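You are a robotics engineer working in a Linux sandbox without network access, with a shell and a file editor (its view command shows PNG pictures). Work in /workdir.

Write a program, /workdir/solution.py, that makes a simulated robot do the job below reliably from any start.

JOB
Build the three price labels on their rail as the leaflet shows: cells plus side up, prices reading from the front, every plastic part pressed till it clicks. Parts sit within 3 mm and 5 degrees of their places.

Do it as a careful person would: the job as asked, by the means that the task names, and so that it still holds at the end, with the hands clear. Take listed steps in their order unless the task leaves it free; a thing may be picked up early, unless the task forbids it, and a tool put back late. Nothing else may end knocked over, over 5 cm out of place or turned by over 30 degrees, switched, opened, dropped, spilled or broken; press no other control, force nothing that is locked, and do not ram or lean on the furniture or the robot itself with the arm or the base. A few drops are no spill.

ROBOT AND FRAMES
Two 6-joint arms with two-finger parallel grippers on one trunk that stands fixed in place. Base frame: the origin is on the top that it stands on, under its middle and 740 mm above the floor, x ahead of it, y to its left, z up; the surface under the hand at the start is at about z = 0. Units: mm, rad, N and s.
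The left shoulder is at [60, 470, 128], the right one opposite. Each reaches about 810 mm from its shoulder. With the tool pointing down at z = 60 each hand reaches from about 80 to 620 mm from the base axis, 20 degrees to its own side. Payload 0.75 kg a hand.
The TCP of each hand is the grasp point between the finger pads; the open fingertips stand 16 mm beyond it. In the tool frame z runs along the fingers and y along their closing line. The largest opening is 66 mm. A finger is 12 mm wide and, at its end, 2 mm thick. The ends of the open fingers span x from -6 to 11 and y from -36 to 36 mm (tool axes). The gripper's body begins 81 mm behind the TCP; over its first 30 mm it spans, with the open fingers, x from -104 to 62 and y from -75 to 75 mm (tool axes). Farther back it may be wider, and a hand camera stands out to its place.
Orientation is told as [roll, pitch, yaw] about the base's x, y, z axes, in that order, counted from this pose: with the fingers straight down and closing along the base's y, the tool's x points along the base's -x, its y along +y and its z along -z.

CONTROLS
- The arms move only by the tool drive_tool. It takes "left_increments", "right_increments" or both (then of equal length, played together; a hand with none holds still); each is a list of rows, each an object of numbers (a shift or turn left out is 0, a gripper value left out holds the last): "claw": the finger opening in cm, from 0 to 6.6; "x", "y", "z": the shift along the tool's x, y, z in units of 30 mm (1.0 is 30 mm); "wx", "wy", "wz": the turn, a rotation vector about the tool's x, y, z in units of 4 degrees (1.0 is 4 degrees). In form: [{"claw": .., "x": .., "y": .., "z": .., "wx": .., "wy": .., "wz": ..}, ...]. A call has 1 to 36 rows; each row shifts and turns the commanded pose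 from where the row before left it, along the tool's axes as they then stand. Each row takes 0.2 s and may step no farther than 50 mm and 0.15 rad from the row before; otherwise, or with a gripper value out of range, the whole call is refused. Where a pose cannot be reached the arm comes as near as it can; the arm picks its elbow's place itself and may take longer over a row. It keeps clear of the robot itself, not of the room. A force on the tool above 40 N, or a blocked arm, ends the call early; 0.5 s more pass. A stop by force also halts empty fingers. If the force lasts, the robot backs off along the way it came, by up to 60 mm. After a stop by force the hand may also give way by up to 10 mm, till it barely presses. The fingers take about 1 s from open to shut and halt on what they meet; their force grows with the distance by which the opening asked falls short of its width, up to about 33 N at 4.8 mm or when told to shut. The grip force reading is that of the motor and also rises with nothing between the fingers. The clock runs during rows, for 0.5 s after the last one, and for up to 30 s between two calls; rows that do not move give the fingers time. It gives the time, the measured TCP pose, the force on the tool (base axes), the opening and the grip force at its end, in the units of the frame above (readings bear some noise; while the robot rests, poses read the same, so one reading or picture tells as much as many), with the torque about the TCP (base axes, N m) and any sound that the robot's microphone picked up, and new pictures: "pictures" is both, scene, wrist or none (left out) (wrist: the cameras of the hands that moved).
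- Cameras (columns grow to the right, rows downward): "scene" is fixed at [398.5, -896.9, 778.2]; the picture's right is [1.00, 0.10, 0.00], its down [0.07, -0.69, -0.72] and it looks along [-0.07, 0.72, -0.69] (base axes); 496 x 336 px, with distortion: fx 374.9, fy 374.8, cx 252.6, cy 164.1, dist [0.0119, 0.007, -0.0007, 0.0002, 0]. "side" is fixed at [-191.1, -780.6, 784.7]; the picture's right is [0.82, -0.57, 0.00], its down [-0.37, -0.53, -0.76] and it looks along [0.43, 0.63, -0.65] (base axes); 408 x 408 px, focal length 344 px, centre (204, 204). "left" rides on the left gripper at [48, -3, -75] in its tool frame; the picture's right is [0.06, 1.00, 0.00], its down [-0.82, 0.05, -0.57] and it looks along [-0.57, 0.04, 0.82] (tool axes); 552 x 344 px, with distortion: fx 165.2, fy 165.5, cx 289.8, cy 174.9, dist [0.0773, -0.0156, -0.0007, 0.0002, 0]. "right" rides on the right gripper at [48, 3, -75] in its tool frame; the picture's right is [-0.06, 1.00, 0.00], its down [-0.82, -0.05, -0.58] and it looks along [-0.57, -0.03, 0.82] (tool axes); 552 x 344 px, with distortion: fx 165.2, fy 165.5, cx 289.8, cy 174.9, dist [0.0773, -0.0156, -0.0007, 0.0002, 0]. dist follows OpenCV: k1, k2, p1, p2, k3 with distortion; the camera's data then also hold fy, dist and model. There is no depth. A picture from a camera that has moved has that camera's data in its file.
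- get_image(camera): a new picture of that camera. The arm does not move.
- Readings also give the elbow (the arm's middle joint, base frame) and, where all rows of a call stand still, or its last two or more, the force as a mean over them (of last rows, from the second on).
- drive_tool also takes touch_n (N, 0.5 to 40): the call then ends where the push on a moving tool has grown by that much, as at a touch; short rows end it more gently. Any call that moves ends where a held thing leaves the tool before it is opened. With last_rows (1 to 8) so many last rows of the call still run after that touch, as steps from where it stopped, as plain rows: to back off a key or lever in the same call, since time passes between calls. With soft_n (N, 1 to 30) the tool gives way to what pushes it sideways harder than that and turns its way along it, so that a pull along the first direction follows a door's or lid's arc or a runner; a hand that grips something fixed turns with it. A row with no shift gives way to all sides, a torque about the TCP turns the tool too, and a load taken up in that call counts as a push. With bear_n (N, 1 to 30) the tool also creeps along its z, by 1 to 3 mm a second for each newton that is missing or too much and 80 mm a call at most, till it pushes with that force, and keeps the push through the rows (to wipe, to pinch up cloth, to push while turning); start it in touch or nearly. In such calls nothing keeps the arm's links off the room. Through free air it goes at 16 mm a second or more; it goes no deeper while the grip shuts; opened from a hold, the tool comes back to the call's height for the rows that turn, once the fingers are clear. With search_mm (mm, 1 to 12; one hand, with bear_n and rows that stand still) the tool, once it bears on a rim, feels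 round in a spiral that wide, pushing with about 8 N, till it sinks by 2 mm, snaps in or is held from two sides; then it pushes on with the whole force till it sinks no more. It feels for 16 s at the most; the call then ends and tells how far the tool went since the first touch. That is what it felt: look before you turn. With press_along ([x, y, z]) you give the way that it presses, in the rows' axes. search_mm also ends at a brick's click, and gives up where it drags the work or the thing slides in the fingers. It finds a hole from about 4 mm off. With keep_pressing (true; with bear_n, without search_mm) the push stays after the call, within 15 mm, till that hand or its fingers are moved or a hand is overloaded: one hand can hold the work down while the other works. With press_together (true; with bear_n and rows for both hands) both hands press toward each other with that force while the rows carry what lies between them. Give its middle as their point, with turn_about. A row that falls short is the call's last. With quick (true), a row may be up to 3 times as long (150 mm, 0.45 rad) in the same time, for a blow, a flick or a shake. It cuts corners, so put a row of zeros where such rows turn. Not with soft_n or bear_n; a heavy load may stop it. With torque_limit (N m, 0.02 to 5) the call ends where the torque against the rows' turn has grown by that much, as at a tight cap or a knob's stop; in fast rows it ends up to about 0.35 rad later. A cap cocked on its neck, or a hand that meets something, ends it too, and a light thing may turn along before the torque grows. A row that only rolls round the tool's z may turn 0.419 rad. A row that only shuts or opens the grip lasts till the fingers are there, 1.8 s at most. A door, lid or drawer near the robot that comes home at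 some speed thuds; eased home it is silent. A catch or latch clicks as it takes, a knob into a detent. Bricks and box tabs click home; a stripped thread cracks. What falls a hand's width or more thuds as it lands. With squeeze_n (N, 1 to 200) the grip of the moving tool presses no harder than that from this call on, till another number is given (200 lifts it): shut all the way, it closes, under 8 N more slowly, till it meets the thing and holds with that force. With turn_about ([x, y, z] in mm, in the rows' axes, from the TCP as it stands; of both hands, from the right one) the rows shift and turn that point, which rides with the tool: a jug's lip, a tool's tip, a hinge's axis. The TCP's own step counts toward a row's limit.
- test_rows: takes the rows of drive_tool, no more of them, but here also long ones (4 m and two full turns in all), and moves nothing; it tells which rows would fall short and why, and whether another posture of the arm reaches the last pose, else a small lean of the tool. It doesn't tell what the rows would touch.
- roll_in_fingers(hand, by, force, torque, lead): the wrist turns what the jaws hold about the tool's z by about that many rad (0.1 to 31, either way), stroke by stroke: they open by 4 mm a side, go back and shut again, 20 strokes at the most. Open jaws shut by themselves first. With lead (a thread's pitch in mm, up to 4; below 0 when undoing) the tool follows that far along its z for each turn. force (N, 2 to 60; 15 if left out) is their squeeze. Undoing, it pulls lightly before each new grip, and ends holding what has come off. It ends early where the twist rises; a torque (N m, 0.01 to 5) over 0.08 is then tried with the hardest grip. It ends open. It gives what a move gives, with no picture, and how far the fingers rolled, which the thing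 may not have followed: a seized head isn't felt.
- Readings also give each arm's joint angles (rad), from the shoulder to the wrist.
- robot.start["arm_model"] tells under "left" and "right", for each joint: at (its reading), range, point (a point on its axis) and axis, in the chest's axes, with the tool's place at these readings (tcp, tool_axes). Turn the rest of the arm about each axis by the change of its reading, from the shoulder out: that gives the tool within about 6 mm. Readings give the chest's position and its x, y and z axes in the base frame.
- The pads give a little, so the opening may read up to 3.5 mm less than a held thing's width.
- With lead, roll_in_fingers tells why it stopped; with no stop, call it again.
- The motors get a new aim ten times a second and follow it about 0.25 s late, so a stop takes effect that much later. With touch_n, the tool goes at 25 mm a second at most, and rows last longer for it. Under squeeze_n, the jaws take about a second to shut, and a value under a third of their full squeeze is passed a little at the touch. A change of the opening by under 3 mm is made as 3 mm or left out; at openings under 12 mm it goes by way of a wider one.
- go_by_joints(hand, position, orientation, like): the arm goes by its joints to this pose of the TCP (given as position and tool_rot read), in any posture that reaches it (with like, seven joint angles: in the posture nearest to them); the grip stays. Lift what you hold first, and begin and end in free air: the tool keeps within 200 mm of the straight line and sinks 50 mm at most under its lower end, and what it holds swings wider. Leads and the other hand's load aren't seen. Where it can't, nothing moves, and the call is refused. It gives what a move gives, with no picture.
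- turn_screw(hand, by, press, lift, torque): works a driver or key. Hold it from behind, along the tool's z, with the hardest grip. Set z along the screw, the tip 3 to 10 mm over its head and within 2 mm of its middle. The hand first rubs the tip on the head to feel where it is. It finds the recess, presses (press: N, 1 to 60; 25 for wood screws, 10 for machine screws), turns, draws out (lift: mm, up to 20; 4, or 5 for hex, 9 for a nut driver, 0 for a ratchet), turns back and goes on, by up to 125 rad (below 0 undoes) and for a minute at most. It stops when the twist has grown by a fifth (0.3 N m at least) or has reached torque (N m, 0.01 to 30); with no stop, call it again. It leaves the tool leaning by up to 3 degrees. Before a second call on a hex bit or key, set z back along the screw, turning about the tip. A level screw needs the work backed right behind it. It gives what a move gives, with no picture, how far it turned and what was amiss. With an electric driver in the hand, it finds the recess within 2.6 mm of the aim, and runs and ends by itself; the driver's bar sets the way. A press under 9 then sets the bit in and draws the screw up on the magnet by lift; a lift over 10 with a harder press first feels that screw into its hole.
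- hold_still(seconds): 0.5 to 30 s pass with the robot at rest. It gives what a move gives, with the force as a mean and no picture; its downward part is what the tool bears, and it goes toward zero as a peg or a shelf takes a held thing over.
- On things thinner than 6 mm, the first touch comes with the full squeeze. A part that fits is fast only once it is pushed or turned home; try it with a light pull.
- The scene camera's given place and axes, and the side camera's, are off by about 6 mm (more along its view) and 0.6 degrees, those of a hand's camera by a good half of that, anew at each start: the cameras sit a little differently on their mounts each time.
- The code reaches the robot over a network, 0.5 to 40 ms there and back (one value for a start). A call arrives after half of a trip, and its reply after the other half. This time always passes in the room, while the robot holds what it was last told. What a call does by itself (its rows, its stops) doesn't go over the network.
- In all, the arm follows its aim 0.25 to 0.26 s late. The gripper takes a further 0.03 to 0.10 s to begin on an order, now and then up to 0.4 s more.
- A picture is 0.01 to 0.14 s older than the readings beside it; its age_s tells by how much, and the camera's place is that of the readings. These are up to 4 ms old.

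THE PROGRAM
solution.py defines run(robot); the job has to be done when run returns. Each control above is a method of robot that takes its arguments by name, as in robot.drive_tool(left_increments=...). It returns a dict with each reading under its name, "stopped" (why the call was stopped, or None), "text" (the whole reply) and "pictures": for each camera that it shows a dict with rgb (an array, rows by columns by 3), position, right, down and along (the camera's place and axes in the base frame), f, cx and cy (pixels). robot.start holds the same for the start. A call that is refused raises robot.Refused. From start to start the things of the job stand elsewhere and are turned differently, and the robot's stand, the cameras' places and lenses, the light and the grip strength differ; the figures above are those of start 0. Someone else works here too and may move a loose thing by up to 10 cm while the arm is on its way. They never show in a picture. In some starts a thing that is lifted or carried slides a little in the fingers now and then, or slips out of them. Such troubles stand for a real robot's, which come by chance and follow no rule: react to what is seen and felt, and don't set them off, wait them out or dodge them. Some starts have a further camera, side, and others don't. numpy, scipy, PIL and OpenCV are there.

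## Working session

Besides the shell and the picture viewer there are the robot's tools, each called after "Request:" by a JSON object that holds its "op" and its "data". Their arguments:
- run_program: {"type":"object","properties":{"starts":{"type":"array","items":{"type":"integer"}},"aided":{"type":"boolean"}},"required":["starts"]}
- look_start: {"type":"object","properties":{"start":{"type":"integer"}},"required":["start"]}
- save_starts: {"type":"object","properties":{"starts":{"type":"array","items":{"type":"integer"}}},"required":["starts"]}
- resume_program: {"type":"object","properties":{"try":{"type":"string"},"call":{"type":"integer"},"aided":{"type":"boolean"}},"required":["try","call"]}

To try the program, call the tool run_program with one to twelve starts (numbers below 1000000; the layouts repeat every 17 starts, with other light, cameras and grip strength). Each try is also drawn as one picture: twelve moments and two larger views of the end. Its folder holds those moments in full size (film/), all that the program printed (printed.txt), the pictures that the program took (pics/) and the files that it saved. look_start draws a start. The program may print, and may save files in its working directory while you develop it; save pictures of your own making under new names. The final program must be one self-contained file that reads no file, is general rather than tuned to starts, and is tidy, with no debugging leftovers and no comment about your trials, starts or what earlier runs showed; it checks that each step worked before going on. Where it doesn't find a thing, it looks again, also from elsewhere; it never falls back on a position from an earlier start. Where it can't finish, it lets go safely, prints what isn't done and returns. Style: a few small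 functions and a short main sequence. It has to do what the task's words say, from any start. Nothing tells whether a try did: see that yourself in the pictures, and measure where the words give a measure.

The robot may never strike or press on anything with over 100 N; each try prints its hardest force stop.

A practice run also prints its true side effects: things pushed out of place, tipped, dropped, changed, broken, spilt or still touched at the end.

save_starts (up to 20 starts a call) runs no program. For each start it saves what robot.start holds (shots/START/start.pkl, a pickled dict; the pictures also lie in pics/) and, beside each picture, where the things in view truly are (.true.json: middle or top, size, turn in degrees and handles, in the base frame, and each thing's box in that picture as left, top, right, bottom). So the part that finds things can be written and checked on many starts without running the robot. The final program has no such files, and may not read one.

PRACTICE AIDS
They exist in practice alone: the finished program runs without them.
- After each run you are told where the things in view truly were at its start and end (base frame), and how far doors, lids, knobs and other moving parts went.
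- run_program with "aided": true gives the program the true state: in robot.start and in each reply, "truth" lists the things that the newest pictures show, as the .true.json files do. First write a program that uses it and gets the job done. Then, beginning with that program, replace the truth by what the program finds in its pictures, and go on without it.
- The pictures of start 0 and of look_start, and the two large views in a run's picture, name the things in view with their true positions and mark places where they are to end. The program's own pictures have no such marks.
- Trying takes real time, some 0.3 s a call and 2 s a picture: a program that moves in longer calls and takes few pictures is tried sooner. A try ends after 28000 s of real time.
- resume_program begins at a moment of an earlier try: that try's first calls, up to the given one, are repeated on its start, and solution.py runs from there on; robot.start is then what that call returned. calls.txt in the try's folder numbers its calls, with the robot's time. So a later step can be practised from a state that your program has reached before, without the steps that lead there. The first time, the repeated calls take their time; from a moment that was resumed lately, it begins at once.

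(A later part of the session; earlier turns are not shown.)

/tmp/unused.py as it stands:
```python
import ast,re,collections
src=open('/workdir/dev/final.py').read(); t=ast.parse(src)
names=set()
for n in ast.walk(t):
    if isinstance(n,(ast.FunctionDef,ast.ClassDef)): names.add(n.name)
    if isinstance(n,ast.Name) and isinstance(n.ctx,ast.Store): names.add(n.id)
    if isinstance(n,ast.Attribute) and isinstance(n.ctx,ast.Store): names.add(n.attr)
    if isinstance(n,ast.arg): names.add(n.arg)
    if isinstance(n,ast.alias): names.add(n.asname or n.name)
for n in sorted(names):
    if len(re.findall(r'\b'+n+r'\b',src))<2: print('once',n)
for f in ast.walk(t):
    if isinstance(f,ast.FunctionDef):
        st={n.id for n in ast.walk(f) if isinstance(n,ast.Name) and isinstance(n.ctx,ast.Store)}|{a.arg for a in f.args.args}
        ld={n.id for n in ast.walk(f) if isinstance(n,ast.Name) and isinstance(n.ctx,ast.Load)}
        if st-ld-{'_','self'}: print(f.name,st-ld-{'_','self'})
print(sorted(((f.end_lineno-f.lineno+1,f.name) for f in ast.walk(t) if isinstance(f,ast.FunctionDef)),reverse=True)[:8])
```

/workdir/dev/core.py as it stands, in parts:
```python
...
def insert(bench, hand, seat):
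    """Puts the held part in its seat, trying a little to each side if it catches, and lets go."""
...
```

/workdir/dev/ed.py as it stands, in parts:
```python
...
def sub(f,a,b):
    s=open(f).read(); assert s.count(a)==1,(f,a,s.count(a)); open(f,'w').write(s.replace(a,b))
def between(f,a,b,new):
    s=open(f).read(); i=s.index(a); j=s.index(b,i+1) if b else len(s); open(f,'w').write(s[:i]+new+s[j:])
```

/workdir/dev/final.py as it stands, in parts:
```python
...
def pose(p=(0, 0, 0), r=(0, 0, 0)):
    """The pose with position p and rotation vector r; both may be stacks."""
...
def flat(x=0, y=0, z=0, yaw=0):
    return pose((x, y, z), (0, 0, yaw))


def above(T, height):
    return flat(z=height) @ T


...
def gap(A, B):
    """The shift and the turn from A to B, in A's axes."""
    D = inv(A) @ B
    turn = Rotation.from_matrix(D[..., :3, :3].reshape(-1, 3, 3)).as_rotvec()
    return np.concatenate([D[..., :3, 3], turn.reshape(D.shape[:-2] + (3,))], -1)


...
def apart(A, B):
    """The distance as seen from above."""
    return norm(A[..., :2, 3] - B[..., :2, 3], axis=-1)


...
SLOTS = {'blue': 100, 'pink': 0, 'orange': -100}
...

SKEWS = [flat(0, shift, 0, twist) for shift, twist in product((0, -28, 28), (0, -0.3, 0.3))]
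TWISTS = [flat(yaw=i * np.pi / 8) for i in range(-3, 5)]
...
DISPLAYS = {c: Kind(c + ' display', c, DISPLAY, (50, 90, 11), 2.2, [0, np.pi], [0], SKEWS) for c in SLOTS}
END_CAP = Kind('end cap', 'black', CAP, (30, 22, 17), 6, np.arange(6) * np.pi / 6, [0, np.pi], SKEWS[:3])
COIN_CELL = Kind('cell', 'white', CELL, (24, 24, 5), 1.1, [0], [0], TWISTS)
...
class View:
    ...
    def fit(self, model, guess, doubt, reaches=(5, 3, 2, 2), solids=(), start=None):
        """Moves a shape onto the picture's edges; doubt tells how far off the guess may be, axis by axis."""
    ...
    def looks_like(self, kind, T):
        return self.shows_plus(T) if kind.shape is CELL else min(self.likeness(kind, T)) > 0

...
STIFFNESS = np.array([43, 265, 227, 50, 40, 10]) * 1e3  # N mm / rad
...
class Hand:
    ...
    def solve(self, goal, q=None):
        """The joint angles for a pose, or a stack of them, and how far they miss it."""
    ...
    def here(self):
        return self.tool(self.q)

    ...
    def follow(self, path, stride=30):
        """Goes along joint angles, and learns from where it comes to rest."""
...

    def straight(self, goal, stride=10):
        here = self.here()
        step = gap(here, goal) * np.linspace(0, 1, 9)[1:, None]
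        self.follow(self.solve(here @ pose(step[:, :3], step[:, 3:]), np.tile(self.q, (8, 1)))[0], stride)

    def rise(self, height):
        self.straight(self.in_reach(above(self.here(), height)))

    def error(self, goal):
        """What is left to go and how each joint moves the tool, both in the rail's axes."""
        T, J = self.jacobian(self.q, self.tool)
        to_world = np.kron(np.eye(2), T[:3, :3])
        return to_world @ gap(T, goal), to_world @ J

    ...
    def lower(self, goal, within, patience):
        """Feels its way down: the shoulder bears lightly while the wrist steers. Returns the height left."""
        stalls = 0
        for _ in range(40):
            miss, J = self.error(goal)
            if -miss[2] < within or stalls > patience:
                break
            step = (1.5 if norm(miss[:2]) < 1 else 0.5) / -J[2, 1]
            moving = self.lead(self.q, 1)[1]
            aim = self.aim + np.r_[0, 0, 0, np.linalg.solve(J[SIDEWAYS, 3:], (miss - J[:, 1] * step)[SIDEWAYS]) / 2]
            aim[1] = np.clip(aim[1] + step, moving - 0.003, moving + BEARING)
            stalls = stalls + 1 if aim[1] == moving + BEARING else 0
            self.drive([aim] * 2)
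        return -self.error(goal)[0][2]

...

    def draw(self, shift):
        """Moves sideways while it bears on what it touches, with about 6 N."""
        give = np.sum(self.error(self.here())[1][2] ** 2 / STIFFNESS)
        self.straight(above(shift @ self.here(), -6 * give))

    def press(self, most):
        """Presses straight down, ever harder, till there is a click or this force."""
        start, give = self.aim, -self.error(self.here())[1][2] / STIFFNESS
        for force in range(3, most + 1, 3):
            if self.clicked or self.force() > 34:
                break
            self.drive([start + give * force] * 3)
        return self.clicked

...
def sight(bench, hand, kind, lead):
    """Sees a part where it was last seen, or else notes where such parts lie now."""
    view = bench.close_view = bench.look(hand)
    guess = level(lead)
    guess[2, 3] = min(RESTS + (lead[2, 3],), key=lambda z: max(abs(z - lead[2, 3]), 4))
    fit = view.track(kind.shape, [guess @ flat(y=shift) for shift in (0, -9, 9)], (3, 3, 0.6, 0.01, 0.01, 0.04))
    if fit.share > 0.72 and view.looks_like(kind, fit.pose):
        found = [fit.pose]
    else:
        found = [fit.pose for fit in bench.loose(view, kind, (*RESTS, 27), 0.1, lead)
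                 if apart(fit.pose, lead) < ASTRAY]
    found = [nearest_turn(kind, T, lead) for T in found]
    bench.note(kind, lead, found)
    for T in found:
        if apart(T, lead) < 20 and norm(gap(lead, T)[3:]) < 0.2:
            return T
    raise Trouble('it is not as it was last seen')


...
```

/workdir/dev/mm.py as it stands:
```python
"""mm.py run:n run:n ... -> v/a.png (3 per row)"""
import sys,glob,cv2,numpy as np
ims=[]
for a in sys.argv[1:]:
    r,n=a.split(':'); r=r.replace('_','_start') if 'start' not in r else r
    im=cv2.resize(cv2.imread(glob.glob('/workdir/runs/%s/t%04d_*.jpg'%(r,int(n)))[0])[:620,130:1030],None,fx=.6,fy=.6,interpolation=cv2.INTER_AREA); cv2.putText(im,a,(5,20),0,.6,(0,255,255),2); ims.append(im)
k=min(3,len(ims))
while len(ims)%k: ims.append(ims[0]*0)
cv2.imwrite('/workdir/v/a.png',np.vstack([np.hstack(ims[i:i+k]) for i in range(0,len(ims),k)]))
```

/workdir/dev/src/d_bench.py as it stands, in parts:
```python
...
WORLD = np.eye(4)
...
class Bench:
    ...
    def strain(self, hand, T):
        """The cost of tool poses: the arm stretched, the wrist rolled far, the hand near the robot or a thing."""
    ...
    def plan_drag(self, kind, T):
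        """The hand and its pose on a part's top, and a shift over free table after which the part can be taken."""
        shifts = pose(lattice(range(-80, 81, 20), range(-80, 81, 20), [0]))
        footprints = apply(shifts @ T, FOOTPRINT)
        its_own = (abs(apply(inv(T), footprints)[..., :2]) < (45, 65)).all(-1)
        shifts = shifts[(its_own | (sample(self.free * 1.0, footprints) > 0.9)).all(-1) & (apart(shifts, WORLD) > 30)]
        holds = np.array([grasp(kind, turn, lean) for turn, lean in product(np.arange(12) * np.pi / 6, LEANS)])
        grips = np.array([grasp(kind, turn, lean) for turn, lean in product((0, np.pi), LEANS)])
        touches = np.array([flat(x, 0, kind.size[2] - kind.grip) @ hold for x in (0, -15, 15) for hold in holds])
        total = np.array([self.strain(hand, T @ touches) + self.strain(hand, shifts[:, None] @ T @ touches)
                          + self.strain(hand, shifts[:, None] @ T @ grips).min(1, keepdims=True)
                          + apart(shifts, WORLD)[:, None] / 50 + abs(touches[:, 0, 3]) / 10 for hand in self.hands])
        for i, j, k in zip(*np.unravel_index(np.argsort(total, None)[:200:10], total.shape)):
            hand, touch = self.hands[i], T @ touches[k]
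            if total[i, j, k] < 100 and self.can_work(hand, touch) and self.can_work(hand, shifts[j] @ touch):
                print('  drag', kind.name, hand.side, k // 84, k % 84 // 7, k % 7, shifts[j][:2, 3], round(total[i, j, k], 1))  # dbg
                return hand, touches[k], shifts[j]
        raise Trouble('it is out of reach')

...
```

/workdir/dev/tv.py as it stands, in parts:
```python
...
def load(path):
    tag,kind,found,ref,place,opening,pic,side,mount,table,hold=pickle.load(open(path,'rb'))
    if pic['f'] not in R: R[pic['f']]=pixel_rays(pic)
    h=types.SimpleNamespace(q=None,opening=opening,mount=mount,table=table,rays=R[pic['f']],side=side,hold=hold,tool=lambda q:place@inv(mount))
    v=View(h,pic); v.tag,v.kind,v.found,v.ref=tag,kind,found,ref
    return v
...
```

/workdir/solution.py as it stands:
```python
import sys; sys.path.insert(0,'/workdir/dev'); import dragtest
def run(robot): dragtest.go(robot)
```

Request:
{"op": "run_program", "data": {"starts": [102,115,118,112], "aided": true}}

```text
start 102: the program ran to its end; ended at 751 s after 622 calls; force stops 0; side effects: none; picture: runs/046_start102/film.png
truly, at the start (base frame, mm): coin cell middle [250.0, 18.0, 19.0], turned -94.0 degrees; coin cell middle [247.0, -38.0, 19.0], turned -69.0 degrees; coin cell middle [243.0, -94.0, 19.0], turned -69.0 degrees; coin cell middle [239.0, -150.0, 19.0], turned -44.0 degrees; coin cell middle [236.0, -206.0, 19.0], turned -44.0 degrees; coin cell middle [232.0, -262.0, 19.0], turned -19.0 degrees; blue label back middle [130.0, 102.0, 9.0], turned -127.0 degrees; blue price display middle [547.0, -460.0, 6.0], turned -169.0 degrees; pink label back middle [453.0, 68.0, 9.0], turned 15.0 degrees; pink price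 display middle [462.0, -181.0, 6.0], turned -144.0 degrees; orange label back middle [259.0, 148.0, 9.0], turned 112.0 degrees; orange price display middle [293.0, -373.0, 6.0], turned 179.0 degrees; black end cap middle [434.0, 222.0, 9.0], turned 145.0 degrees; black end cap middle [438.0, -303.0, 9.0], turned -175.0 degrees; cell holder middle [241.0, -122.0, 8.0], turned -94.0 degrees; price rail leaflet middle [630.0, -122.0, 133.0], turned -90.0 degrees
truly, at the end (base frame, mm): coin cell middle [250.0, 18.0, 19.0], turned -94.0 degrees; coin cell middle [247.0, -38.0, 19.0], turned -69.0 degrees; coin cell middle [243.0, -94.0, 19.0], turned -69.0 degrees; coin cell middle [239.0, -150.0, 19.0], turned -44.0 degrees; coin cell middle [236.0, -206.0, 19.0], turned -44.0 degrees; coin cell middle [232.0, -262.0, 19.0], turned -19.0 degrees; blue label back middle [330.0, -10.0, 24.0], turned 90.0 degrees; blue price display middle [547.0, -460.0, 6.0], turned -169.0 degrees; pink label back middle [453.0, 68.0, 9.0], turned 15.0 degrees; pink price display middle [462.0, -181.0, 6.0], turned -144.0 degrees; orange label back middle [330.0, -210.0, 24.0], turned 90.0 degrees; orange price display middle [330.0, -210.0, 34.0], turned -90.0 degrees; black end cap middle [434.0, 222.0, 9.0], turned 145.0 degrees; black end cap middle [438.0, -303.0, 9.0], turned -175.0 degrees; purple spout cap middle [285.0, 435.0, 7.0], turned -90.0 degrees; green banded wipes roll middle [390.0, 435.0, 51.0], turned -90.0 degrees
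end cpu 38 ['SPOILT: blue back [([172.0, 376.0, 9.0], -129.0, 0)]', 'blue back: it is not as it was last seen', 'blue back: the fingers do not get down beside it', 'blue back: it is not held well', 'blue back: it is not as it was last seen', 'RESULT: blue back True', 'SPOIL FAILED:  it is not as it was last seen', 'RESULT: orange display True']

start 115: the program ran to its end; ended at 536 s after 502 calls; force stops 0; side effects: none; picture: runs/046_start115/film.png
truly, at the start (base frame, mm): coin cell middle [126.0, 112.0, 19.0], turned -68.0 degrees; coin cell middle [147.0, 60.0, 19.0], turned -43.0 degrees; coin cell middle [167.0, 8.0, 19.0], turned -43.0 degrees; coin cell middle [188.0, -44.0, 19.0], turned -18.0 degrees; coin cell middle [209.0, -96.0, 19.0], turned -18.0 degrees; coin cell middle [230.0, -148.0, 19.0], turned 7.0 degrees; blue label back middle [456.0, 315.0, 9.0], turned 147.0 degrees; blue price display middle [328.0, -423.0, 6.0], turned 41.0 degrees; pink label back middle [134.0, 267.0, 9.0], turned -157.0 degrees; pink price display middle [232.0, -297.0, 6.0], turned 35.0 degrees; orange label back middle [464.0, 135.0, 9.0], turned -119.0 degrees; orange price display middle [452.0, -177.0, 6.0], turned -2.0 degrees; black end cap middle [67.0, 166.0, 9.0], turned -11.0 degrees; black end cap middle [568.0, -352.0, 9.0], turned 55.0 degrees; cell holder middle [178.0, -18.0, 8.0], turned -68.0 degrees; price rail leaflet middle [626.0, -6.0, 133.0], turned -91.0 degrees
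truly, at the end (base frame, mm): coin cell middle [126.0, 112.0, 19.0], turned -68.0 degrees; coin cell middle [147.0, 60.0, 19.0], turned -43.0 degrees; coin cell middle [167.0, 8.0, 19.0], turned -43.0 degrees; coin cell middle [188.0, -44.0, 19.0], turned -18.0 degrees; coin cell middle [209.0, -96.0, 19.0], turned -18.0 degrees; coin cell middle [230.0, -148.0, 19.0], turned 7.0 degrees; blue label back middle [330.0, 90.0, 24.0], turned 90.0 degrees; blue price display middle [330.0, 90.0, 34.0], turned -90.0 degrees; pink label back middle [134.0, 267.0, 9.0], turned -157.0 degrees; pink price display middle [232.0, -297.0, 6.0], turned 35.0 degrees; orange label back middle [464.0, 135.0, 9.0], turned -119.0 degrees; orange price display middle [452.0, -177.0, 6.0], turned -2.0 degrees; black end cap middle [67.0, 166.0, 9.0], turned -11.0 degrees; black end cap middle [568.0, -352.0, 9.0], turned 55.0 degrees; purple spout cap middle [285.0, 535.0, 7.0], turned -90.0 degrees; green banded wipes roll middle [390.0, 535.0, 51.0], turned -90.0 degrees
end cpu 24 ['SPOILT: blue back [([182.0, 388.0, 9.0], -122.0, 0)]', 'blue back: it is not as it was last seen', 'RESULT: blue back True', 'SPOILT: blue display [([110.0, -324.0, 6.0], 161.0, 0)]', 'blue display: it is not as it was last seen', 'RESULT: blue display True']

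start 118: the program ran to its end; ended at 426 s after 361 calls; force stops 0; side effects: none; picture: runs/046_start118/film.png
truly, at the start (base frame, mm): coin cell middle [233.0, 180.0, 19.0], turned -103.0 degrees; coin cell middle [221.0, 125.0, 19.0], turned -78.0 degrees; coin cell middle [209.0, 70.0, 19.0], turned -78.0 degrees; coin cell middle [197.0, 16.0, 19.0], turned -53.0 degrees; coin cell middle [184.0, -39.0, 19.0], turned -53.0 degrees; coin cell middle [172.0, -94.0, 19.0], turned -28.0 degrees; blue label back middle [367.0, 463.0, 9.0], turned 44.0 degrees; blue price display middle [434.0, -60.0, 6.0], turned -30.0 degrees; pink label back middle [453.0, 170.0, 9.0], turned 79.0 degrees; pink price display middle [277.0, -370.0, 6.0], turned -174.0 degrees; orange label back middle [382.0, 344.0, 9.0], turned 163.0 degrees; orange price display middle [496.0, -233.0, 6.0], turned 170.0 degrees; black end cap middle [210.0, 278.0, 9.0], turned -23.0 degrees; black end cap middle [71.0, -86.0, 9.0], turned 133.0 degrees; cell holder middle [203.0, 43.0, 8.0], turned -103.0 degrees; price rail leaflet middle [612.0, 94.0, 133.0], turned -93.0 degrees
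truly, at the end (base frame, mm): coin cell middle [233.0, 180.0, 19.0], turned -103.0 degrees; coin cell middle [221.0, 125.0, 19.0], turned -78.0 degrees; coin cell middle [209.0, 70.0, 19.0], turned -78.0 degrees; coin cell middle [197.0, 16.0, 19.0], turned -53.0 degrees; coin cell middle [184.0, -39.0, 19.0], turned -53.0 degrees; coin cell middle [172.0, -94.0, 19.0], turned -28.0 degrees; blue label back middle [330.0, 140.0, 24.0], turned -90.0 degrees; blue price display middle [434.0, -60.0, 6.0], turned -30.0 degrees; pink label back middle [330.0, 40.0, 24.0], turned -90.0 degrees; pink price display middle [330.0, 40.0, 34.0], turned -90.0 degrees; orange label back middle [382.0, 344.0, 9.0], turned 163.0 degrees; orange price display middle [496.0, -233.0, 6.0], turned 170.0 degrees; black end cap middle [210.0, 278.0, 9.0], turned -23.0 degrees; black end cap middle [71.0, -86.0, 9.0], turned 133.0 degrees; purple spout cap middle [285.0, 585.0, 7.0], turned -90.0 degrees; green banded wipes roll middle [390.0, 585.0, 51.0], turned -90.0 degrees
end cpu 24 ['SPOIL FAILED:  it is not as it was last seen', 'RESULT: blue back True', 'SPOILT: pink display [([159.0, -351.0, 6.0], -40.0, 0)]', 'pink back: there is no room for the fingers', 'RESULT: pink display True']

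start 112: the program ran to its end; ended at 492 s after 418 calls; force stops 0; side effects: none; picture: runs/046_start112/film.png
truly, at the start (base frame, mm): coin cell middle [173.0, 38.0, 19.0], turned -72.0 degrees; coin cell middle [190.0, -15.0, 19.0], turned -47.0 degrees; coin cell middle [208.0, -68.0, 19.0], turned -47.0 degrees; coin cell middle [225.0, -122.0, 19.0], turned -22.0 degrees; coin cell middle [242.0, -175.0, 19.0], turned -22.0 degrees; coin cell middle [259.0, -228.0, 19.0], turned 3.0 degrees; blue label back middle [438.0, 112.0, 9.0], turned -78.0 degrees; blue price display middle [262.0, -459.0, 6.0], turned 43.0 degrees; pink label back middle [203.0, 310.0, 9.0], turned 26.0 degrees; pink price display middle [342.0, -332.0, 6.0], turned 165.0 degrees; orange label back middle [560.0, 250.0, 9.0], turned -120.0 degrees; orange price display middle [560.0, -344.0, 6.0], turned 84.0 degrees; black end cap middle [389.0, 308.0, 9.0], turned 104.0 degrees; black end cap middle [409.0, -18.0, 9.0], turned -36.0 degrees; cell holder middle [216.0, -95.0, 8.0], turned -72.0 degrees; price rail leaflet middle [608.0, -42.0, 133.0], turned -91.0 degrees
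truly, at the end (base frame, mm): coin cell middle [173.0, 38.0, 19.0], turned -72.0 degrees; coin cell middle [190.0, -15.0, 19.0], turned -47.0 degrees; coin cell middle [208.0, -68.0, 19.0], turned -47.0 degrees; coin cell middle [225.0, -122.0, 19.0], turned -22.0 degrees; coin cell middle [242.0, -175.0, 19.0], turned -22.0 degrees; coin cell middle [259.0, -228.0, 19.0], turned 3.0 degrees; blue label back middle [438.0, 112.0, 9.0], turned -78.0 degrees; blue price display middle [232.0, -538.0, 6.0], turned 45.0 degrees; pink label back middle [330.0, -10.0, 24.0], turned 90.0 degrees; pink price display middle [330.0, -10.0, 34.0], turned -90.0 degrees; orange label back middle [560.0, 250.0, 9.0], turned -120.0 degrees; orange price display middle [560.0, -344.0, 6.0], turned 84.0 degrees; black end cap middle [389.0, 308.0, 9.0], turned 104.0 degrees; black end cap middle [409.0, -18.0, 9.0], turned -36.0 degrees; green banded wipes roll middle [390.0, 535.0, 51.0], turned -90.0 degrees; purple spout cap middle [285.0, 535.0, 7.0], turned -90.0 degrees
end cpu 28 ['SPOILT: pink back [([208.0, 429.0, 9.0], -109.0, 0)]', 'pink back: it is not as it was last seen', 'RESULT: pink back True', 'SPOILT: pink display [([189.0, -391.0, 6.0], 120.0, 0)]', 'pink display: it is not as it was last seen', 'RESULT: pink display True']
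```

```bash
cd /workdir; for s in 102 112 115 118; do echo "== $s"; grep -E "drag|drawn|touched|plan|untracked|sight|SPOI|RESULT|^[a-z ]+: |down|stopped" runs/046_start$s/out.txt | cut -c1-135 | awk '/SPOI/{c++} c>=1' | head -48; done
```

```text
== 102
SPOILT: blue back [([172.0, 376.0, 9.0], -129.0, 0)]
  drag blue back left 1 3 6 [ 40. -60.] 3.3
  #165 sight l 1 [-7.31 -0.26 -0.1  -0.04 -0.07 -0.16] 0.95/261 w65.7  norail 0.00/0
  touched [ 1.13  0.1  -0.61  0.13  1.04 -0.02] [-1.4, -0.2, 10.4]
  drawn [ 2.81  1.17  2.29  0.03  1.26 -0.23] [-2.2, 0.9, -0.2]
  plan blue back left [ 0.   -0.15] [0. 0.] seat 1.4
  untracked [ 0.72 -0.51  0.57 -0.01  0.07  1.61] 0.16 False
  #187 sight l 1 [ 57.13 -17.79   0.4    0.72  -0.25   0.9 ] 0.16/45 w66.0  norail 1.00/22
blue back: it is not as it was last seen
  plan blue back left [0.   0.45] [28.   0.3] [-180.  125.] 32.6
  #195 sight l 1 [-0.63  0.73  0.07 -0.64  0.27 -0.02] 0.93/256 w66.0  norail 0.00/0
  #197 sight l 1 [-0.4  -0.02 -0.48  0.03 -0.   -0.17] 0.95/263 w66.0  norail 0.00/0
blue back: the fingers do not get down beside it
  plan blue back left [ 3.14 -0.45] [28.   0.3] [-180.  100.] 32.0
  #214 sight l 1 [-0.56  0.11  0.34 -0.27 -0.07  0.08] 0.90/300 w66.0  norail 0.00/0
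  #216 sight l 1 [-0.2   0.66  0.2   0.06  0.01  0.13] 0.84/277 w66.0  norail 0.00/0
  down 0 [-2.1   0.51 -1.76 -0.34 -0.67  0.24] [-0.4, 1.0, 1.5]
blue back: it is not held well
  plan blue back left [ 3.14 -0.15] [0. 0.] seat 1.4
  untracked [-0.09 -0.62  0.09  0.    0.   -0.89] 0.42 True
  #259 sight l 1 [ 8.74 -6.28 -2.69 -2.39 -0.36 14.61] 0.42/122 w66.0  norail 0.00/0
blue back: it is not as it was last seen
  plan blue back left [3.14 0.15] [0. 0.] seat 1.5
  drag blue back left 0 8 4 [ 0. 40.] 0.9
  #271 sight l 1 [-0.72  1.77  3.07  2.27  0.03  0.25] 0.89/287 w66.0  rail [ 0.15 -0.82  0.41 -0.08 -0.1  -0.01] 0.91/250
  touched [ 0.23  0.27 -4.4   0.3   0.91  0.33] [-0.7, 5.4, 13.3]
  drawn [-3.56 -0.26 -4.81  0.27 -0.02  0.41] [0.4, -4.1, 4.9]
  plan blue back left [0.   0.15] [0. 0.] seat 1.8
  untracked [ 3.5  -0.85 -1.03  0.07  0.08 -0.91] 0.59 True
  #292 sight l 1 [ 3.61 -2.3  -2.6   2.34  0.66 -0.41] 0.59/163 w66.0  norail 0.87/46
  #294 sight l 1 [ 0.04 -1.27  2.1  -2.11 -0.66 -0.48] 0.88/219 w66.0  norail 0.00/0
  down 0 [ 0.83  0.59  0.27 -0.81  0.04 -0.02] [-1.0, 0.3, 0.8]
RESULT: blue back True
  #352 sight r 1 [-0.07  0.64 -0.56 -0.23  0.03  0.12] 1.00/182 w66.0  rail [-0.1   0.62  0.74 -0.01 -0.19 -0.15] 0.74/161
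  #354 sight r 1 [ 0.17 -0.54 -0.13 -0.02 -0.06 -0.13] 1.00/182 w66.0  norail 0.93/99
  down 0 [-0.85  0.44  0.34  0.22  0.86 -0.05] [-0.3, -1.1, 1.2]
  untracked [ 1.94  0.76 -0.36  0.03 -0.16  0.28] 1.0 False
  #400 sight r 0 1.00/214 w66.0  norail 0.89/31
SPOIL FAILED:  it is not as it was last seen
  plan orange back left [3.14 0.  ] [0. 0.] [-180.  100.] 5.6
  #411 sight l 1 [-0.31 -0.37 -0.67  0.07  0.15  0.05] 0.92/280 w66.0  rail [-1.37  0.42  0.12 -0.    0.31 -0.22] 0.89/974
  #413 sight l 1 [-0.21  0.13  0.34 -0.06  0.04  0.11] 0.91/264 w66.0  rail [ 0.19 -0.32 -0.29 -0.09  0.   -0.02] 0.87/885
  down 0 [0.83 0.51 0.72 0.39 0.44 0.06] [-1.8, 2.8, 0.9]
  plan orange back right [0. 0.] [0. 0.] seat 0.1
  #463 sight r 1 [ 0.3  -0.57 -0.24 -0.07  0.03 -0.07] 0.90/252 w66.0  rail [ 0.54 -0.57  0.14 -0.04 -0.4  -0.11] 0.81/269
  #465 sight r 1 [ 0.05 -0.33  0.16  0.07  0.06 -0.07] 0.89/236 w66.0  norail 0.72/93
  down 0 [ 1.23 -0.02 -0.2   0.1   0.81  0.06] [0.0, -1.9, 1.6]
  plan orange display right [0. 0.] [0. 0.] seat 0.4
== 112
SPOILT: pink back [([208.0, 429.0, 9.0], -109.0, 0)]
  drag pink back left 0 9 6 [ 60. -40.] 2.7
  #164 sight l 1 [ 6.79  0.76  0.08 -0.12  0.08 -0.17] 0.92/256 w65.5  norail 0.00/0
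  touched [ 1.25  0.31 -0.64  0.07  1.21  0.14] [-0.6, 1.6, 19.0]
  drawn [ 4.54  2.07  0.75 -0.19  1.92  0.22] [-4.0, 2.0, 8.1]
  plan pink back left [ 3.14 -0.15] [0. 0.] seat 1.3
  untracked [ 0.3  -1.24  0.57 -0.17 -0.01 -0.16] 0.47 False
  #187 sight l 1 [-20.18  -5.21  10.62   0.64   1.39   0.32] 0.47/141 w65.5  rail [11.96  3.33  0.16 -1.53 -0.75 -0.17] 0.79/339
pink back: it is not as it was last seen
  plan pink back left [ 0.   -0.15] [0. 0.] seat 1.8
  untracked [ 3.05 -6.26  0.37 -0.75 -1.48 -0.56] 0.58 True
  #195 sight l 1 [ 5.45  1.13 -9.99 -0.09 -2.2  -0.38] 0.58/167 w65.5  norail 0.00/0
  #197 sight l 1 [ 0.14 -0.93  0.93 -0.17  0.56  0.18] 0.89/259 w65.5  norail 0.00/0
  down 0 [-0.05  0.08  0.52 -1.15 -0.12  0.23] [-4.5, 1.0, 6.0]
RESULT: pink back True
  #249 sight r 1 [ 1.83  1.87 -0.97  0.05 -0.01 -0.52] 1.00/204 w66.1  norail 0.87/91
  #251 sight r 1 [ 0.07  0.09  0.11  0.06 -0.09 -0.01] 1.00/203 w66.1  norail 0.92/33
  down 0 [-0.24  0.1  -0.27  0.13  0.37 -0.03] [-2.2, -2.6, 1.1]
  #291 sight r 1 [-0.52  0.31 -0.66  0.07 -0.19 -0.05] 1.00/214 w66.1  norail 0.89/31
  touched [ 1.01 -0.41 -0.55  0.08  1.08  0.02] [-4.5, -3.2, 19.6]
  drawn [-5.52 -1.34 -4.67  0.11 -0.12  0.04] [5.1, 3.5, 12.2]
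SPOILT: pink display [([189.0, -391.0, 6.0], 120.0, 0)]
  drag pink display right 0 3 6 [20. 60.] 2.7
  #342 sight r 1 [-8.28  0.97  0.36 -0.05  0.05  0.1 ] 1.00/181 w66.1  norail 0.60/12
  touched [-0.19 -0.38 -1.12  0.15  0.63  0.1 ] [-0.4, -0.4, 12.1]
  drawn [-0.33 -1.62 -0.63  0.06  0.78  0.14] [1.9, -0.8, 2.9]
  plan pink display right [ 0.   -0.15] [0. 0.] seat 1.3
  untracked [-0.31  2.43  0.28 -0.11  0.14 -0.02] 0.38 False
  #365 sight r 1 [15.78 13.83 -0.67  0.   -1.25 -0.13] 0.38/77 w66.1  norail 0.00/0
pink display: it is not as it was last seen
  plan pink display right [ 0.  -0.3] [0. 0.] seat 4.5
  #373 sight r 1 [-0.17  0.21  0.54 -0.15  1.24  0.13] 0.99/202 w66.1  norail 0.00/0
  #375 sight r 1 [ 0.05 -0.53  0.03  0.07 -0.07  0.11] 1.00/204 w66.1  norail 0.00/0
  down 0 [ 0.28 -1.72  0.41  1.01 -0.32 -0.24] [-1.4, -2.4, 1.3]
RESULT: pink display True
== 115
SPOILT: blue back [([182.0, 388.0, 9.0], -122.0, 0)]
  drag blue back left 1 3 6 [ 60. -40.] 3.3
  #156 sight l 1 [-8.87 -0.58  0.03 -0.09  0.14  0.29] 0.97/264 w65.5  norail 0.90/9
  touched [ 2.18  0.23 -3.74 -0.11  0.56  0.04] [-1.0, 0.6, 1.5]
  drawn [ 1.87  0.07 -0.86 -0.01  0.68  0.07] [-1.2, 0.7, -1.3]
  plan blue back left [0. 0.] [0. 0.] seat 0.4
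  untracked [-2.07 -0.05  0.75  0.19 -0.01  0.29] 0.05 False
  #173 sight l 1 [72.11 -2.27  0.44  0.84  0.76 -0.08] 0.05/14 w65.9  norail 0.00/0
blue back: it is not as it was last seen
  drag blue back left 0 3 6 [60.  0.] 2.2
  #201 sight l 1 [ 0.02  0.34 -0.3  -0.75 -0.67  0.04] 0.98/272 w65.9  norail 0.94/15
  touched [ 1.34 -0.13 -1.2   0.08  1.14  0.12] [0.2, 1.0, 14.7]
  drawn [ 3.39 -2.64 -0.02  0.29  1.76  0.14] [-4.7, 0.5, 7.8]
  plan blue back left [3.14 0.  ] [0. 0.] seat 1.5
  #221 sight l 1 [ 7.29  3.32 -0.11  0.4  -0.07  0.21] 0.87/228 w65.9  norail 0.00/0
  #223 sight l 1 [-0.1  -0.25 -0.22 -0.46 -0.03 -0.92] 0.89/234 w65.9  norail 0.00/0
  down 0 [ 0.22  1.51 -0.3  -1.    0.26 -0.05] [-0.5, 0.6, 0.6]
RESULT: blue back True
  #274 sight r 1 [-0.17 -1.9   0.53  0.37 -0.05  0.33] 0.78/160 w65.9  norail 0.00/0
  #276 sight r 1 [ 0.41 -0.3  -0.3   0.17 -0.09  0.09] 0.85/157 w65.9  norail 0.00/0
  down 1 [-0.2   0.07 -0.04 -0.37  0.56 -0.24] [-1.1, 0.6, 1.1]
  #324 sight r 1 [ 0.48  0.4  -0.87  0.04 -0.05  0.07] 0.91/192 w65.9  norail 0.97/61
  touched [ 1.58 -0.08 -1.02  0.08  1.27 -0.1 ] [-1.4, -3.9, 16.6]
  drawn [-2.52  2.01 -2.91 -0.48  0.47 -0.34] [-0.6, 3.4, 9.5]
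SPOILT: blue display [([110.0, -324.0, 6.0], 161.0, 0)]
  drag blue display right 0 3 6 [20. 60.] 3.2
  #373 sight r 1 [-5.16 -0.41  0.52 -0.12  0.06 -1.86] 0.87/155 w65.9  norail 1.00/15
  touched [ 2.39  0.1  -3.72  0.05  0.68  0.14] [0.0, -0.5, 1.5]
  drawn [ 2.79 -0.23 -1.32  0.1   0.74  0.13] [-0.7, -2.6, 0.9]
  plan blue display right [ 0.   -0.45] [0. 0.] seat 5.6
  untracked [ 0.71  0.66  0.35  0.06  0.   -0.46] 0.23 False
  #390 sight r 1 [62.34  0.33 -0.04 -0.6   0.28 -0.33] 0.23/41 w65.5  norail 0.70/86
blue display: it is not as it was last seen
  drag blue display right 0 3 6 [20. 60.] 2.4
  #422 sight r 1 [ 0.72  0.8   0.07  0.65 -0.25  0.31] 0.86/156 w65.5  norail 1.00/20
  touched [ 1.02  0.11 -0.27 -0.16  1.78 -0.08] [-1.3, -1.2, 20.3]
  drawn [ 3.78 -0.37  0.79 -0.11  2.45 -0.05] [-0.5, -3.0, 11.4]
  plan blue display right [3.14 0.45] [0. 0.] seat 5.6
  #444 sight r 1 [ 1.09  0.34  0.17 -0.03 -0.02 -0.01] 0.90/163 w65.9  norail 0.99/107
  #446 sight r 1 [ 0.12 -0.51  0.03 -0.1   0.04 -0.05] 0.86/156 w65.9  norail 0.00/0
  down 0 [-0.25  0.05  0.03 -0.58  0.24 -0.32] [-0.1, 0.9, 0.6]
RESULT: blue display True
== 118
SPOIL FAILED:  it is not as it was last seen
  plan blue back left [3.14 0.  ] [0. 0.] seat 3.4
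  #96 sight l 1 [-0.54  0.29  0.45 -0.29 -0.27  0.14] 0.88/267 w66.1  norail 0.00/0
  #98 sight l 1 [ 0.2  -0.65 -0.73 -0.59  0.12  0.04] 0.94/266 w66.1  norail 0.00/0
  down 0 [ 0.1  -0.03  0.29 -0.5   0.73 -0.09] [-2.3, -0.2, 2.0]
RESULT: blue back True
  #147 sight r 1 [-0.7  -1.83 -1.04 -0.33 -0.02  0.03] 1.00/186 w66.1  norail 0.81/38
  #149 sight r 1 [ 0.02  0.02  0.01  0.12 -0.1  -0.03] 1.00/203 w66.1  norail 0.00/0
  down 1 [ 0.48 -0.41 -0.32  0.22  0.79 -0.08] [-1.8, -1.4, 1.2]
  #192 sight r 1 [ 0.53 -0.15 -0.48 -0.04 -0.11  0.02] 0.95/172 w66.1  norail 0.96/44
  touched [ 0.93  0.28 -0.17  0.03  0.99 -0.03] [-1.0, -1.2, 13.7]
  drawn [-4.71 -0.23 -3.87  0.05 -0.23  0.  ] [2.7, 2.8, 14.3]
SPOILT: pink display [([159.0, -351.0, 6.0], -40.0, 0)]
  plan pink back left [3.14 0.  ] [0. 0.] seat 4.4
  #219 sight l 1 [ 0.23 -0.41 -0.5   0.41 -0.1  -0.1 ] 0.92/270 w66.1  rail [-0.25 -2.82  0.21 -0.09 -0.13  0.02] 0.93/319
pink back: there is no room for the fingers
  plan pink back left [ 3.14 -0.15] [0. 0.] seat 8.4
  #227 sight l 1 [ 0.09  0.11  0.21 -0.3   0.07 -0.06] 0.86/249 w66.1  rail [-0.09 -0.75  0.25 -0.14 -0.04  0.09] 0.94/295
  #229 sight l 1 [ 0.01  0.17 -0.11 -0.09 -0.11 -0.03] 0.90/262 w66.1  rail [ 0.17  0.43 -0.01  0.06 -0.03  0.01] 0.95/175
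  down 0 [-0.83  0.29  0.81 -0.49 -0.37  0.21] [-3.5, 2.4, 1.5]
  drag pink display right 0 9 6 [20. 60.] 2.6
  untracked [-0.98 -0.34  0.21  0.08  0.08 -0.07] 0.72 False
  #299 sight r 1 [ 7.02 -0.33 -0.42 -0.97 -1.57  0.13] 0.72/129 w66.1  norail 0.00/0
  touched [ 0.77  0.04 -0.7  -0.    1.26 -0.06] [-1.1, -1.1, 16.4]
  drawn [ 2.7  -1.88  0.14  0.25  1.98  0.03] [0.1, -2.0, 10.9]
  plan pink display right [ 0.  -0.3] [0. 0.] seat 3.0
  #319 sight r 1 [-2.21 -0.87  0.64  0.65  1.64 -0.02] 0.82/168 w65.7  rail [-0.38  0.84  0.57  0.26 -0.27 -0.01] 0.93/334
  #321 sight r 1 [-0.13  0.52  0.52 -0.23 -0.06 -0.21] 0.86/176 w65.7  norail 0.90/93
  down 0 [ 0.57 -0.67  0.31 -0.63  0.06  0.47] [-0.7, -0.8, 2.6]
RESULT: pink display True
```

```bash
cd /workdir && grep -hE "^  plan (blue|pink|orange)" runs/035_*/out.txt runs/038_*/out.txt runs/033_*/out.txt | awk '{c=$NF; if (c>9) print}' | cut -c1-100 | sort -t' ' -k3 | head -50; grep -hE "^  plan (blue|pink|orange)" runs/035_*/out.txt runs/038_*/out.txt runs/033_*/out.txt | wc -l
python - <<'EOF'
import pickle,sys
sys.path.insert(0,'/workdir/dev')
st,log=pickle.load(open('/workdir/runs/046_start112/log.pkl','rb'))
last=None
for i,(n,kw,r) in enumerate(log):
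    for x in r.get('truth',[]) or []:
        if 'blue price' in x['name'] and x['centre']!=last: last=x['centre']; print(i+1,x['centre'],x['yaw'],r['right_position'])
EOF
python dev/mm.py 046_102:400 046_112:291 046_112:342 046_112:365
```

```text
  plan blue display right [0.   0.15] [-28.   0.] [-100. -175.] 11.4
  plan blue display right [0. 0.] [0. 0.] seat 9.4
  plan blue display right [3.14 0.  ] [-28.   0.] [  20. -275.] 11.5
  plan blue display right [3.14 0.  ] [-28.   0.] [  20. -275.] 11.5
  plan orange back left [0. 0.] [0. 0.] [ 80. 150.] 17.2
  plan orange back left [0. 0.] [0. 0.] [-220.  -25.] 9.9
  plan orange back left [3.14 0.  ] [0. 0.] [-180.  100.] 17.2
  plan orange back left [3.14 0.  ] [0. 0.] [-180.  150.] 10.1
  plan orange back left [3.14 0.  ] [0. 0.] [-220.  225.] 17.1
  plan orange back left [3.14 0.  ] [0. 0.] [-240.  175.] 17.5
  plan orange back left [3.14 0.  ] [0. 0.] [-240.  200.] 16.8
  plan orange back left [3.14 0.  ] [28.   0.3] [-200.  175.] 15.9
  plan orange back left [3.14 0.15] [0. 0.] [-260.  -25.] 14.3
  plan orange back left [3.14 0.3 ] [0. 0.] [-240.   50.] 14.0
  plan orange display right [0.   0.45] [28.  0.] [ 100. -300.] 16.4
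  plan orange display right [0.   0.45] [28.  0.] [ 100. -300.] 16.6
  plan orange display right [0.   0.45] [28.  0.] [ 100. -300.] 17.7
  plan pink back left [ 0.   -0.15] [0. 0.] seat 13.6
  plan pink back left [ 0.  -0.3] [0. 0.] seat 16.1
  plan pink back left [ 3.14 -0.15] [0. 0.] seat 16.1
  plan pink back left [ 3.14 -0.45] [0. 0.] seat 15.1
  plan pink back left [3.14 0.  ] [-28.   0.] [-180.  100.] 9.1
  plan pink back left [3.14 0.  ] [-28.   0.] [-180.  150.] 9.5
  plan pink back left [3.14 0.  ] [-28.   0.] [-180.  150.] 9.5
  plan pink back left [3.14 0.  ] [28.  0.] [-60. 225.] 10.7
  plan pink back left [3.14 0.  ] [28.  0.] [-60. 225.] 9.3
  plan pink back left [3.14 0.  ] [28.  0.] [-60. 250.] 11.1
  plan pink back left [3.14 0.  ] [28.  0.] [-80. 250.] 10.1
  plan pink back left [3.14 0.  ] [28.  0.] [-80. 250.] 12.9
  plan pink back right [0. 0.] [0. 0.] seat 9.3
  plan pink display right [0.   0.45] [0. 0.] seat 10.7
  plan pink display right [0.   0.45] [0. 0.] seat 11.1
  plan pink display right [0.   0.45] [28.   0.3] [-120. -300.] 22.3
  plan pink display right [3.14 0.3 ] [-28.   0.] [-160.  -50.] 13.7
  plan pink display right [3.14 0.3 ] [-28.   0.] [-160.  -75.] 13.7
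171
1 [262.0, -459.0, 6.0] 43.0 [366.8, -199.3, 217.8]
341 [232.0, -538.0, 6.0] 45.0 [189.1, -389.0, 76.9]
```

View /workdir/v/a.png

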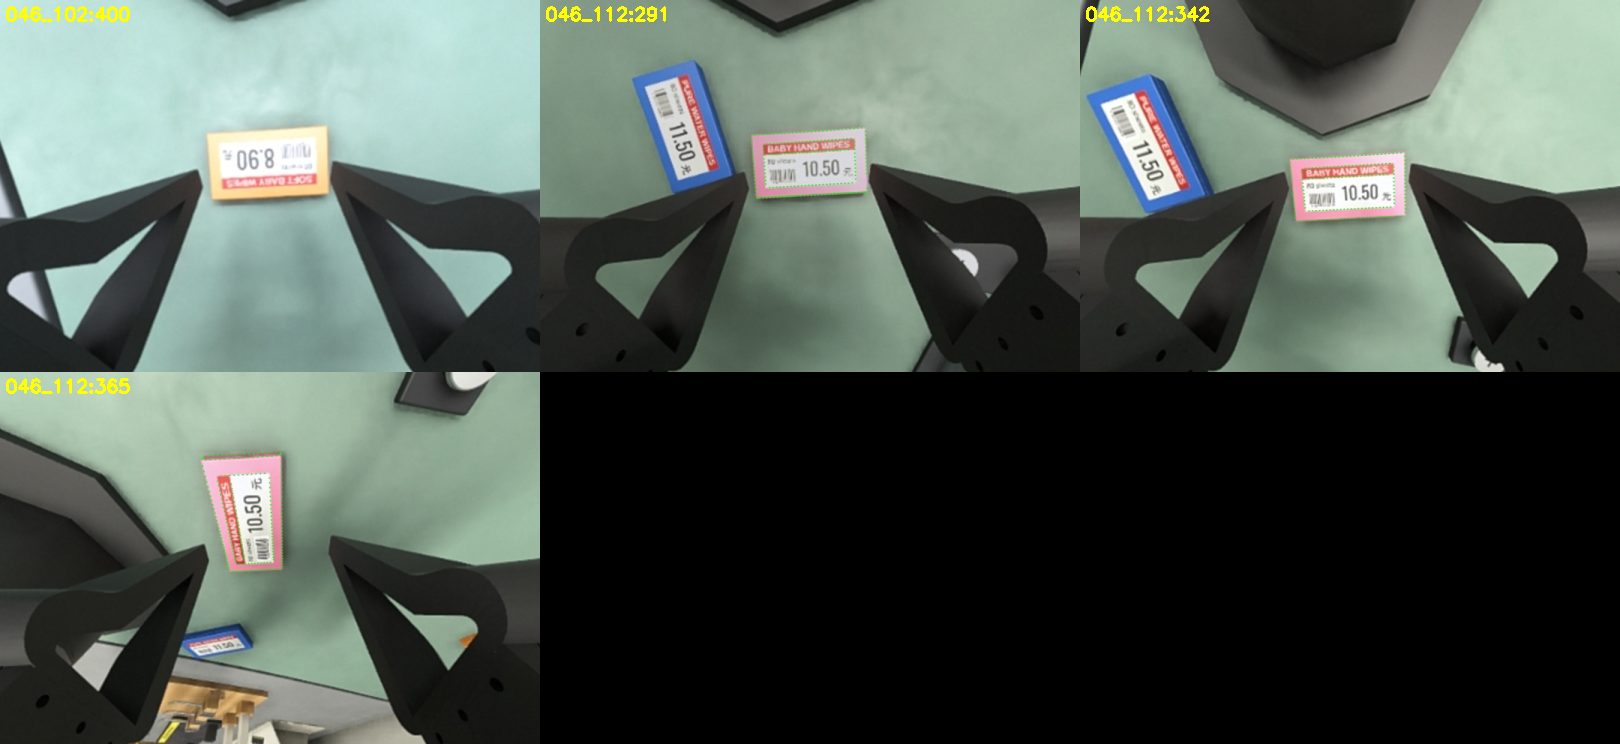

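```bash
cd /workdir && cat > /tmp/e5.py <<'EOF'
import sys; sys.path.insert(0,'/workdir/dev')
from ed import *
sub(C,"step = (1.5 if norm(miss[:2]) < 1 else 0.5) / -J[2, 1]","step = (1.5 if norm(miss[:2]) < 1 else 0.5) / max(-J[2, 1], 250)")
between(C,"    def straight(self","    def rise(",'''    def straight(self, goal, start=None):
        start = self.here() if start is None else start
        step = gap(start, goal) * np.linspace(0, 1, 9)[1:, None]
        self.follow(self.solve(start @ pose(step[:, :3], step[:, 3:]), np.tile(self.q, (8, 1)))[0], 10)

''')
between(C,"    def draw(self","    def press(",'''    def draw(self, shift):
        """Moves sideways while it bears on what it touches, with some 10 N."""
        give = np.sum(self.error(self.here())[1][2] ** 2 / STIFFNESS)
        start = above(self.here(), -2.5 - 6 * give)
        self.straight(shift @ start, start)

''')
between(A,"SKEWS = [","BACKS = ",'''SHIFTS = [flat(y=shift) for shift in (0, -28, 28)]
ASKEW = [flat(yaw=twist) for twist in (0, -0.3, 0.3)]
ALL_ROUND = [flat(yaw=i * np.pi / 8) for i in range(-3, 5)]
''')
s=open(A).read().replace("SKEWS[:3])","ASKEW)").replace("SKEWS)","SHIFTS)").replace("TWISTS)","ALL_ROUND)"); open(A,'w').write(s)
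sub(E,"    if fit.share > 0.72 and view.looks_like(kind, fit.pose):\n        found","    if fit.share > 0.72 and view.looks_like(kind, fit.pose) or fit.share > 0.95 and kind.colour in SLOTS:\n        found")
sub(E,'''    """Sees a part where it was last seen, or else notes where such parts lie now."""''','''    """Sees a part where it was last seen, or else notes where such parts lie now. Glare may hide its colour."""''')
sub(D,'''        total = np.array([self.strain(hand, T @ touches) + self.strain(hand, shifts[:, None] @ T @ touches)
                          + self.strain(hand, shifts[:, None] @ T @ grips).min(1, keepdims=True)
                          + apart(shifts, WORLD)[:, None] / 50 + abs(touches[:, 0, 3]) / 10 for hand in self.hands])
''','''        variety = np.random.default_rng(self.surveys).random(len(touches))
        total = np.array([self.strain(hand, T @ touches) + self.strain(hand, shifts[:, None] @ T @ touches)
                          + self.strain(hand, shifts[:, None] @ T @ grips).min(1, keepdims=True) for hand in self.hands])
        total += apart(shifts, WORLD)[:, None] / 50 + abs(touches[:, 0, 3]) / 10 + variety
''')
EOF
python /tmp/e5.py && sh dev/build.sh && python /tmp/unused.py && awk 'length>120{print FILENAME": "FNR": "length}' dev/final.py; grep -n "straight(" dev/src/*.py; tail -9 dev/src/a_geo.py; sed -n '/def plan_drag/,/# ---- moving/p' dev/src/d_bench.py
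```

```text
[(29, 'plan'), (24, 'take'), (21, 'tamp'), (21, 'fit'), (20, 'solve'), (19, 'settle'), (19, 'scan'), (19, 'install')]
dev/final.py: 906: 121
dev/src/c_hand.py:202:    def straight(self, goal, start=None):
dev/src/c_hand.py:208:        self.straight(self.in_reach(above(self.here(), height)))
dev/src/c_hand.py:224:                self.straight(goal)
dev/src/c_hand.py:262:        self.straight(shift @ start, start)
dev/src/e_job.py:118:    hand.straight(hand.in_reach(above(T @ hold, 24)))
dev/src/e_job.py:131:    hand.straight(above(spot @ hand.hold, 14))

SHIFTS = [flat(y=shift) for shift in (0, -28, 28)]
ASKEW = [flat(yaw=twist) for twist in (0, -0.3, 0.3)]
ALL_ROUND = [flat(yaw=i * np.pi / 8) for i in range(-3, 5)]
BACKS = {c: Kind(c + ' back', c, BACK, (50, 90, BACK_FLOOR), 2, [0], [0, np.pi], SHIFTS) for c in SLOTS}
DISPLAYS = {c: Kind(c + ' display', c, DISPLAY, (50, 90, 11), 2.2, [0, np.pi], [0], SHIFTS) for c in SLOTS}
END_CAP = Kind('end cap', 'black', CAP, (30, 22, 17), 6, np.arange(6) * np.pi / 6, [0, np.pi], ASKEW)
COIN_CELL = Kind('cell', 'white', CELL, (24, 24, 5), 1.1, [0], [0], ALL_ROUND)
KINDS = [*BACKS.values(), *DISPLAYS.values(), END_CAP, COIN_CELL]
    def plan_drag(self, kind, T):
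        """The hand and its pose on a part's top, and a shift over free table after which the part can be taken."""
        shifts = pose(lattice(range(-80, 81, 20), range(-80, 81, 20), [0]))
        footprints = apply(shifts @ T, FOOTPRINT)
        its_own = (abs(apply(inv(T), footprints)[..., :2]) < (45, 65)).all(-1)
        shifts = shifts[(its_own | (sample(self.free * 1.0, footprints) > 0.9)).all(-1) & (apart(shifts, WORLD) > 30)]
        holds = np.array([grasp(kind, turn, lean) for turn, lean in product(np.arange(12) * np.pi / 6, LEANS)])
        grips = np.array([grasp(kind, turn, lean) for turn, lean in product((0, np.pi), LEANS)])
        touches = np.array([flat(x, 0, kind.size[2] - kind.grip) @ hold for x in (0, -15, 15) for hold in holds])
        variety = np.random.default_rng(self.surveys).random(len(touches))
        total = np.array([self.strain(hand, T @ touches) + self.strain(hand, shifts[:, None] @ T @ touches)
                          + self.strain(hand, shifts[:, None] @ T @ grips).min(1, keepdims=True) for hand in self.hands])
        total += apart(shifts, WORLD)[:, None] / 50 + abs(touches[:, 0, 3]) / 10 + variety
        for i, j, k in zip(*np.unravel_index(np.argsort(total, None)[:200:10], total.shape)):
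            hand, touch = self.hands[i], T @ touches[k]
            if total[i, j, k] < 100 and self.can_work(hand, touch) and self.can_work(hand, shifts[j] @ touch):
                print('  drag', kind.name, hand.side, k // 84, k % 84 // 7, k % 7, shifts[j][:2, 3], round(total[i, j, k], 1))  # dbg
                return hand, touches[k], shifts[j]
        raise Trouble('it is out of reach')

    # ---- moving
```

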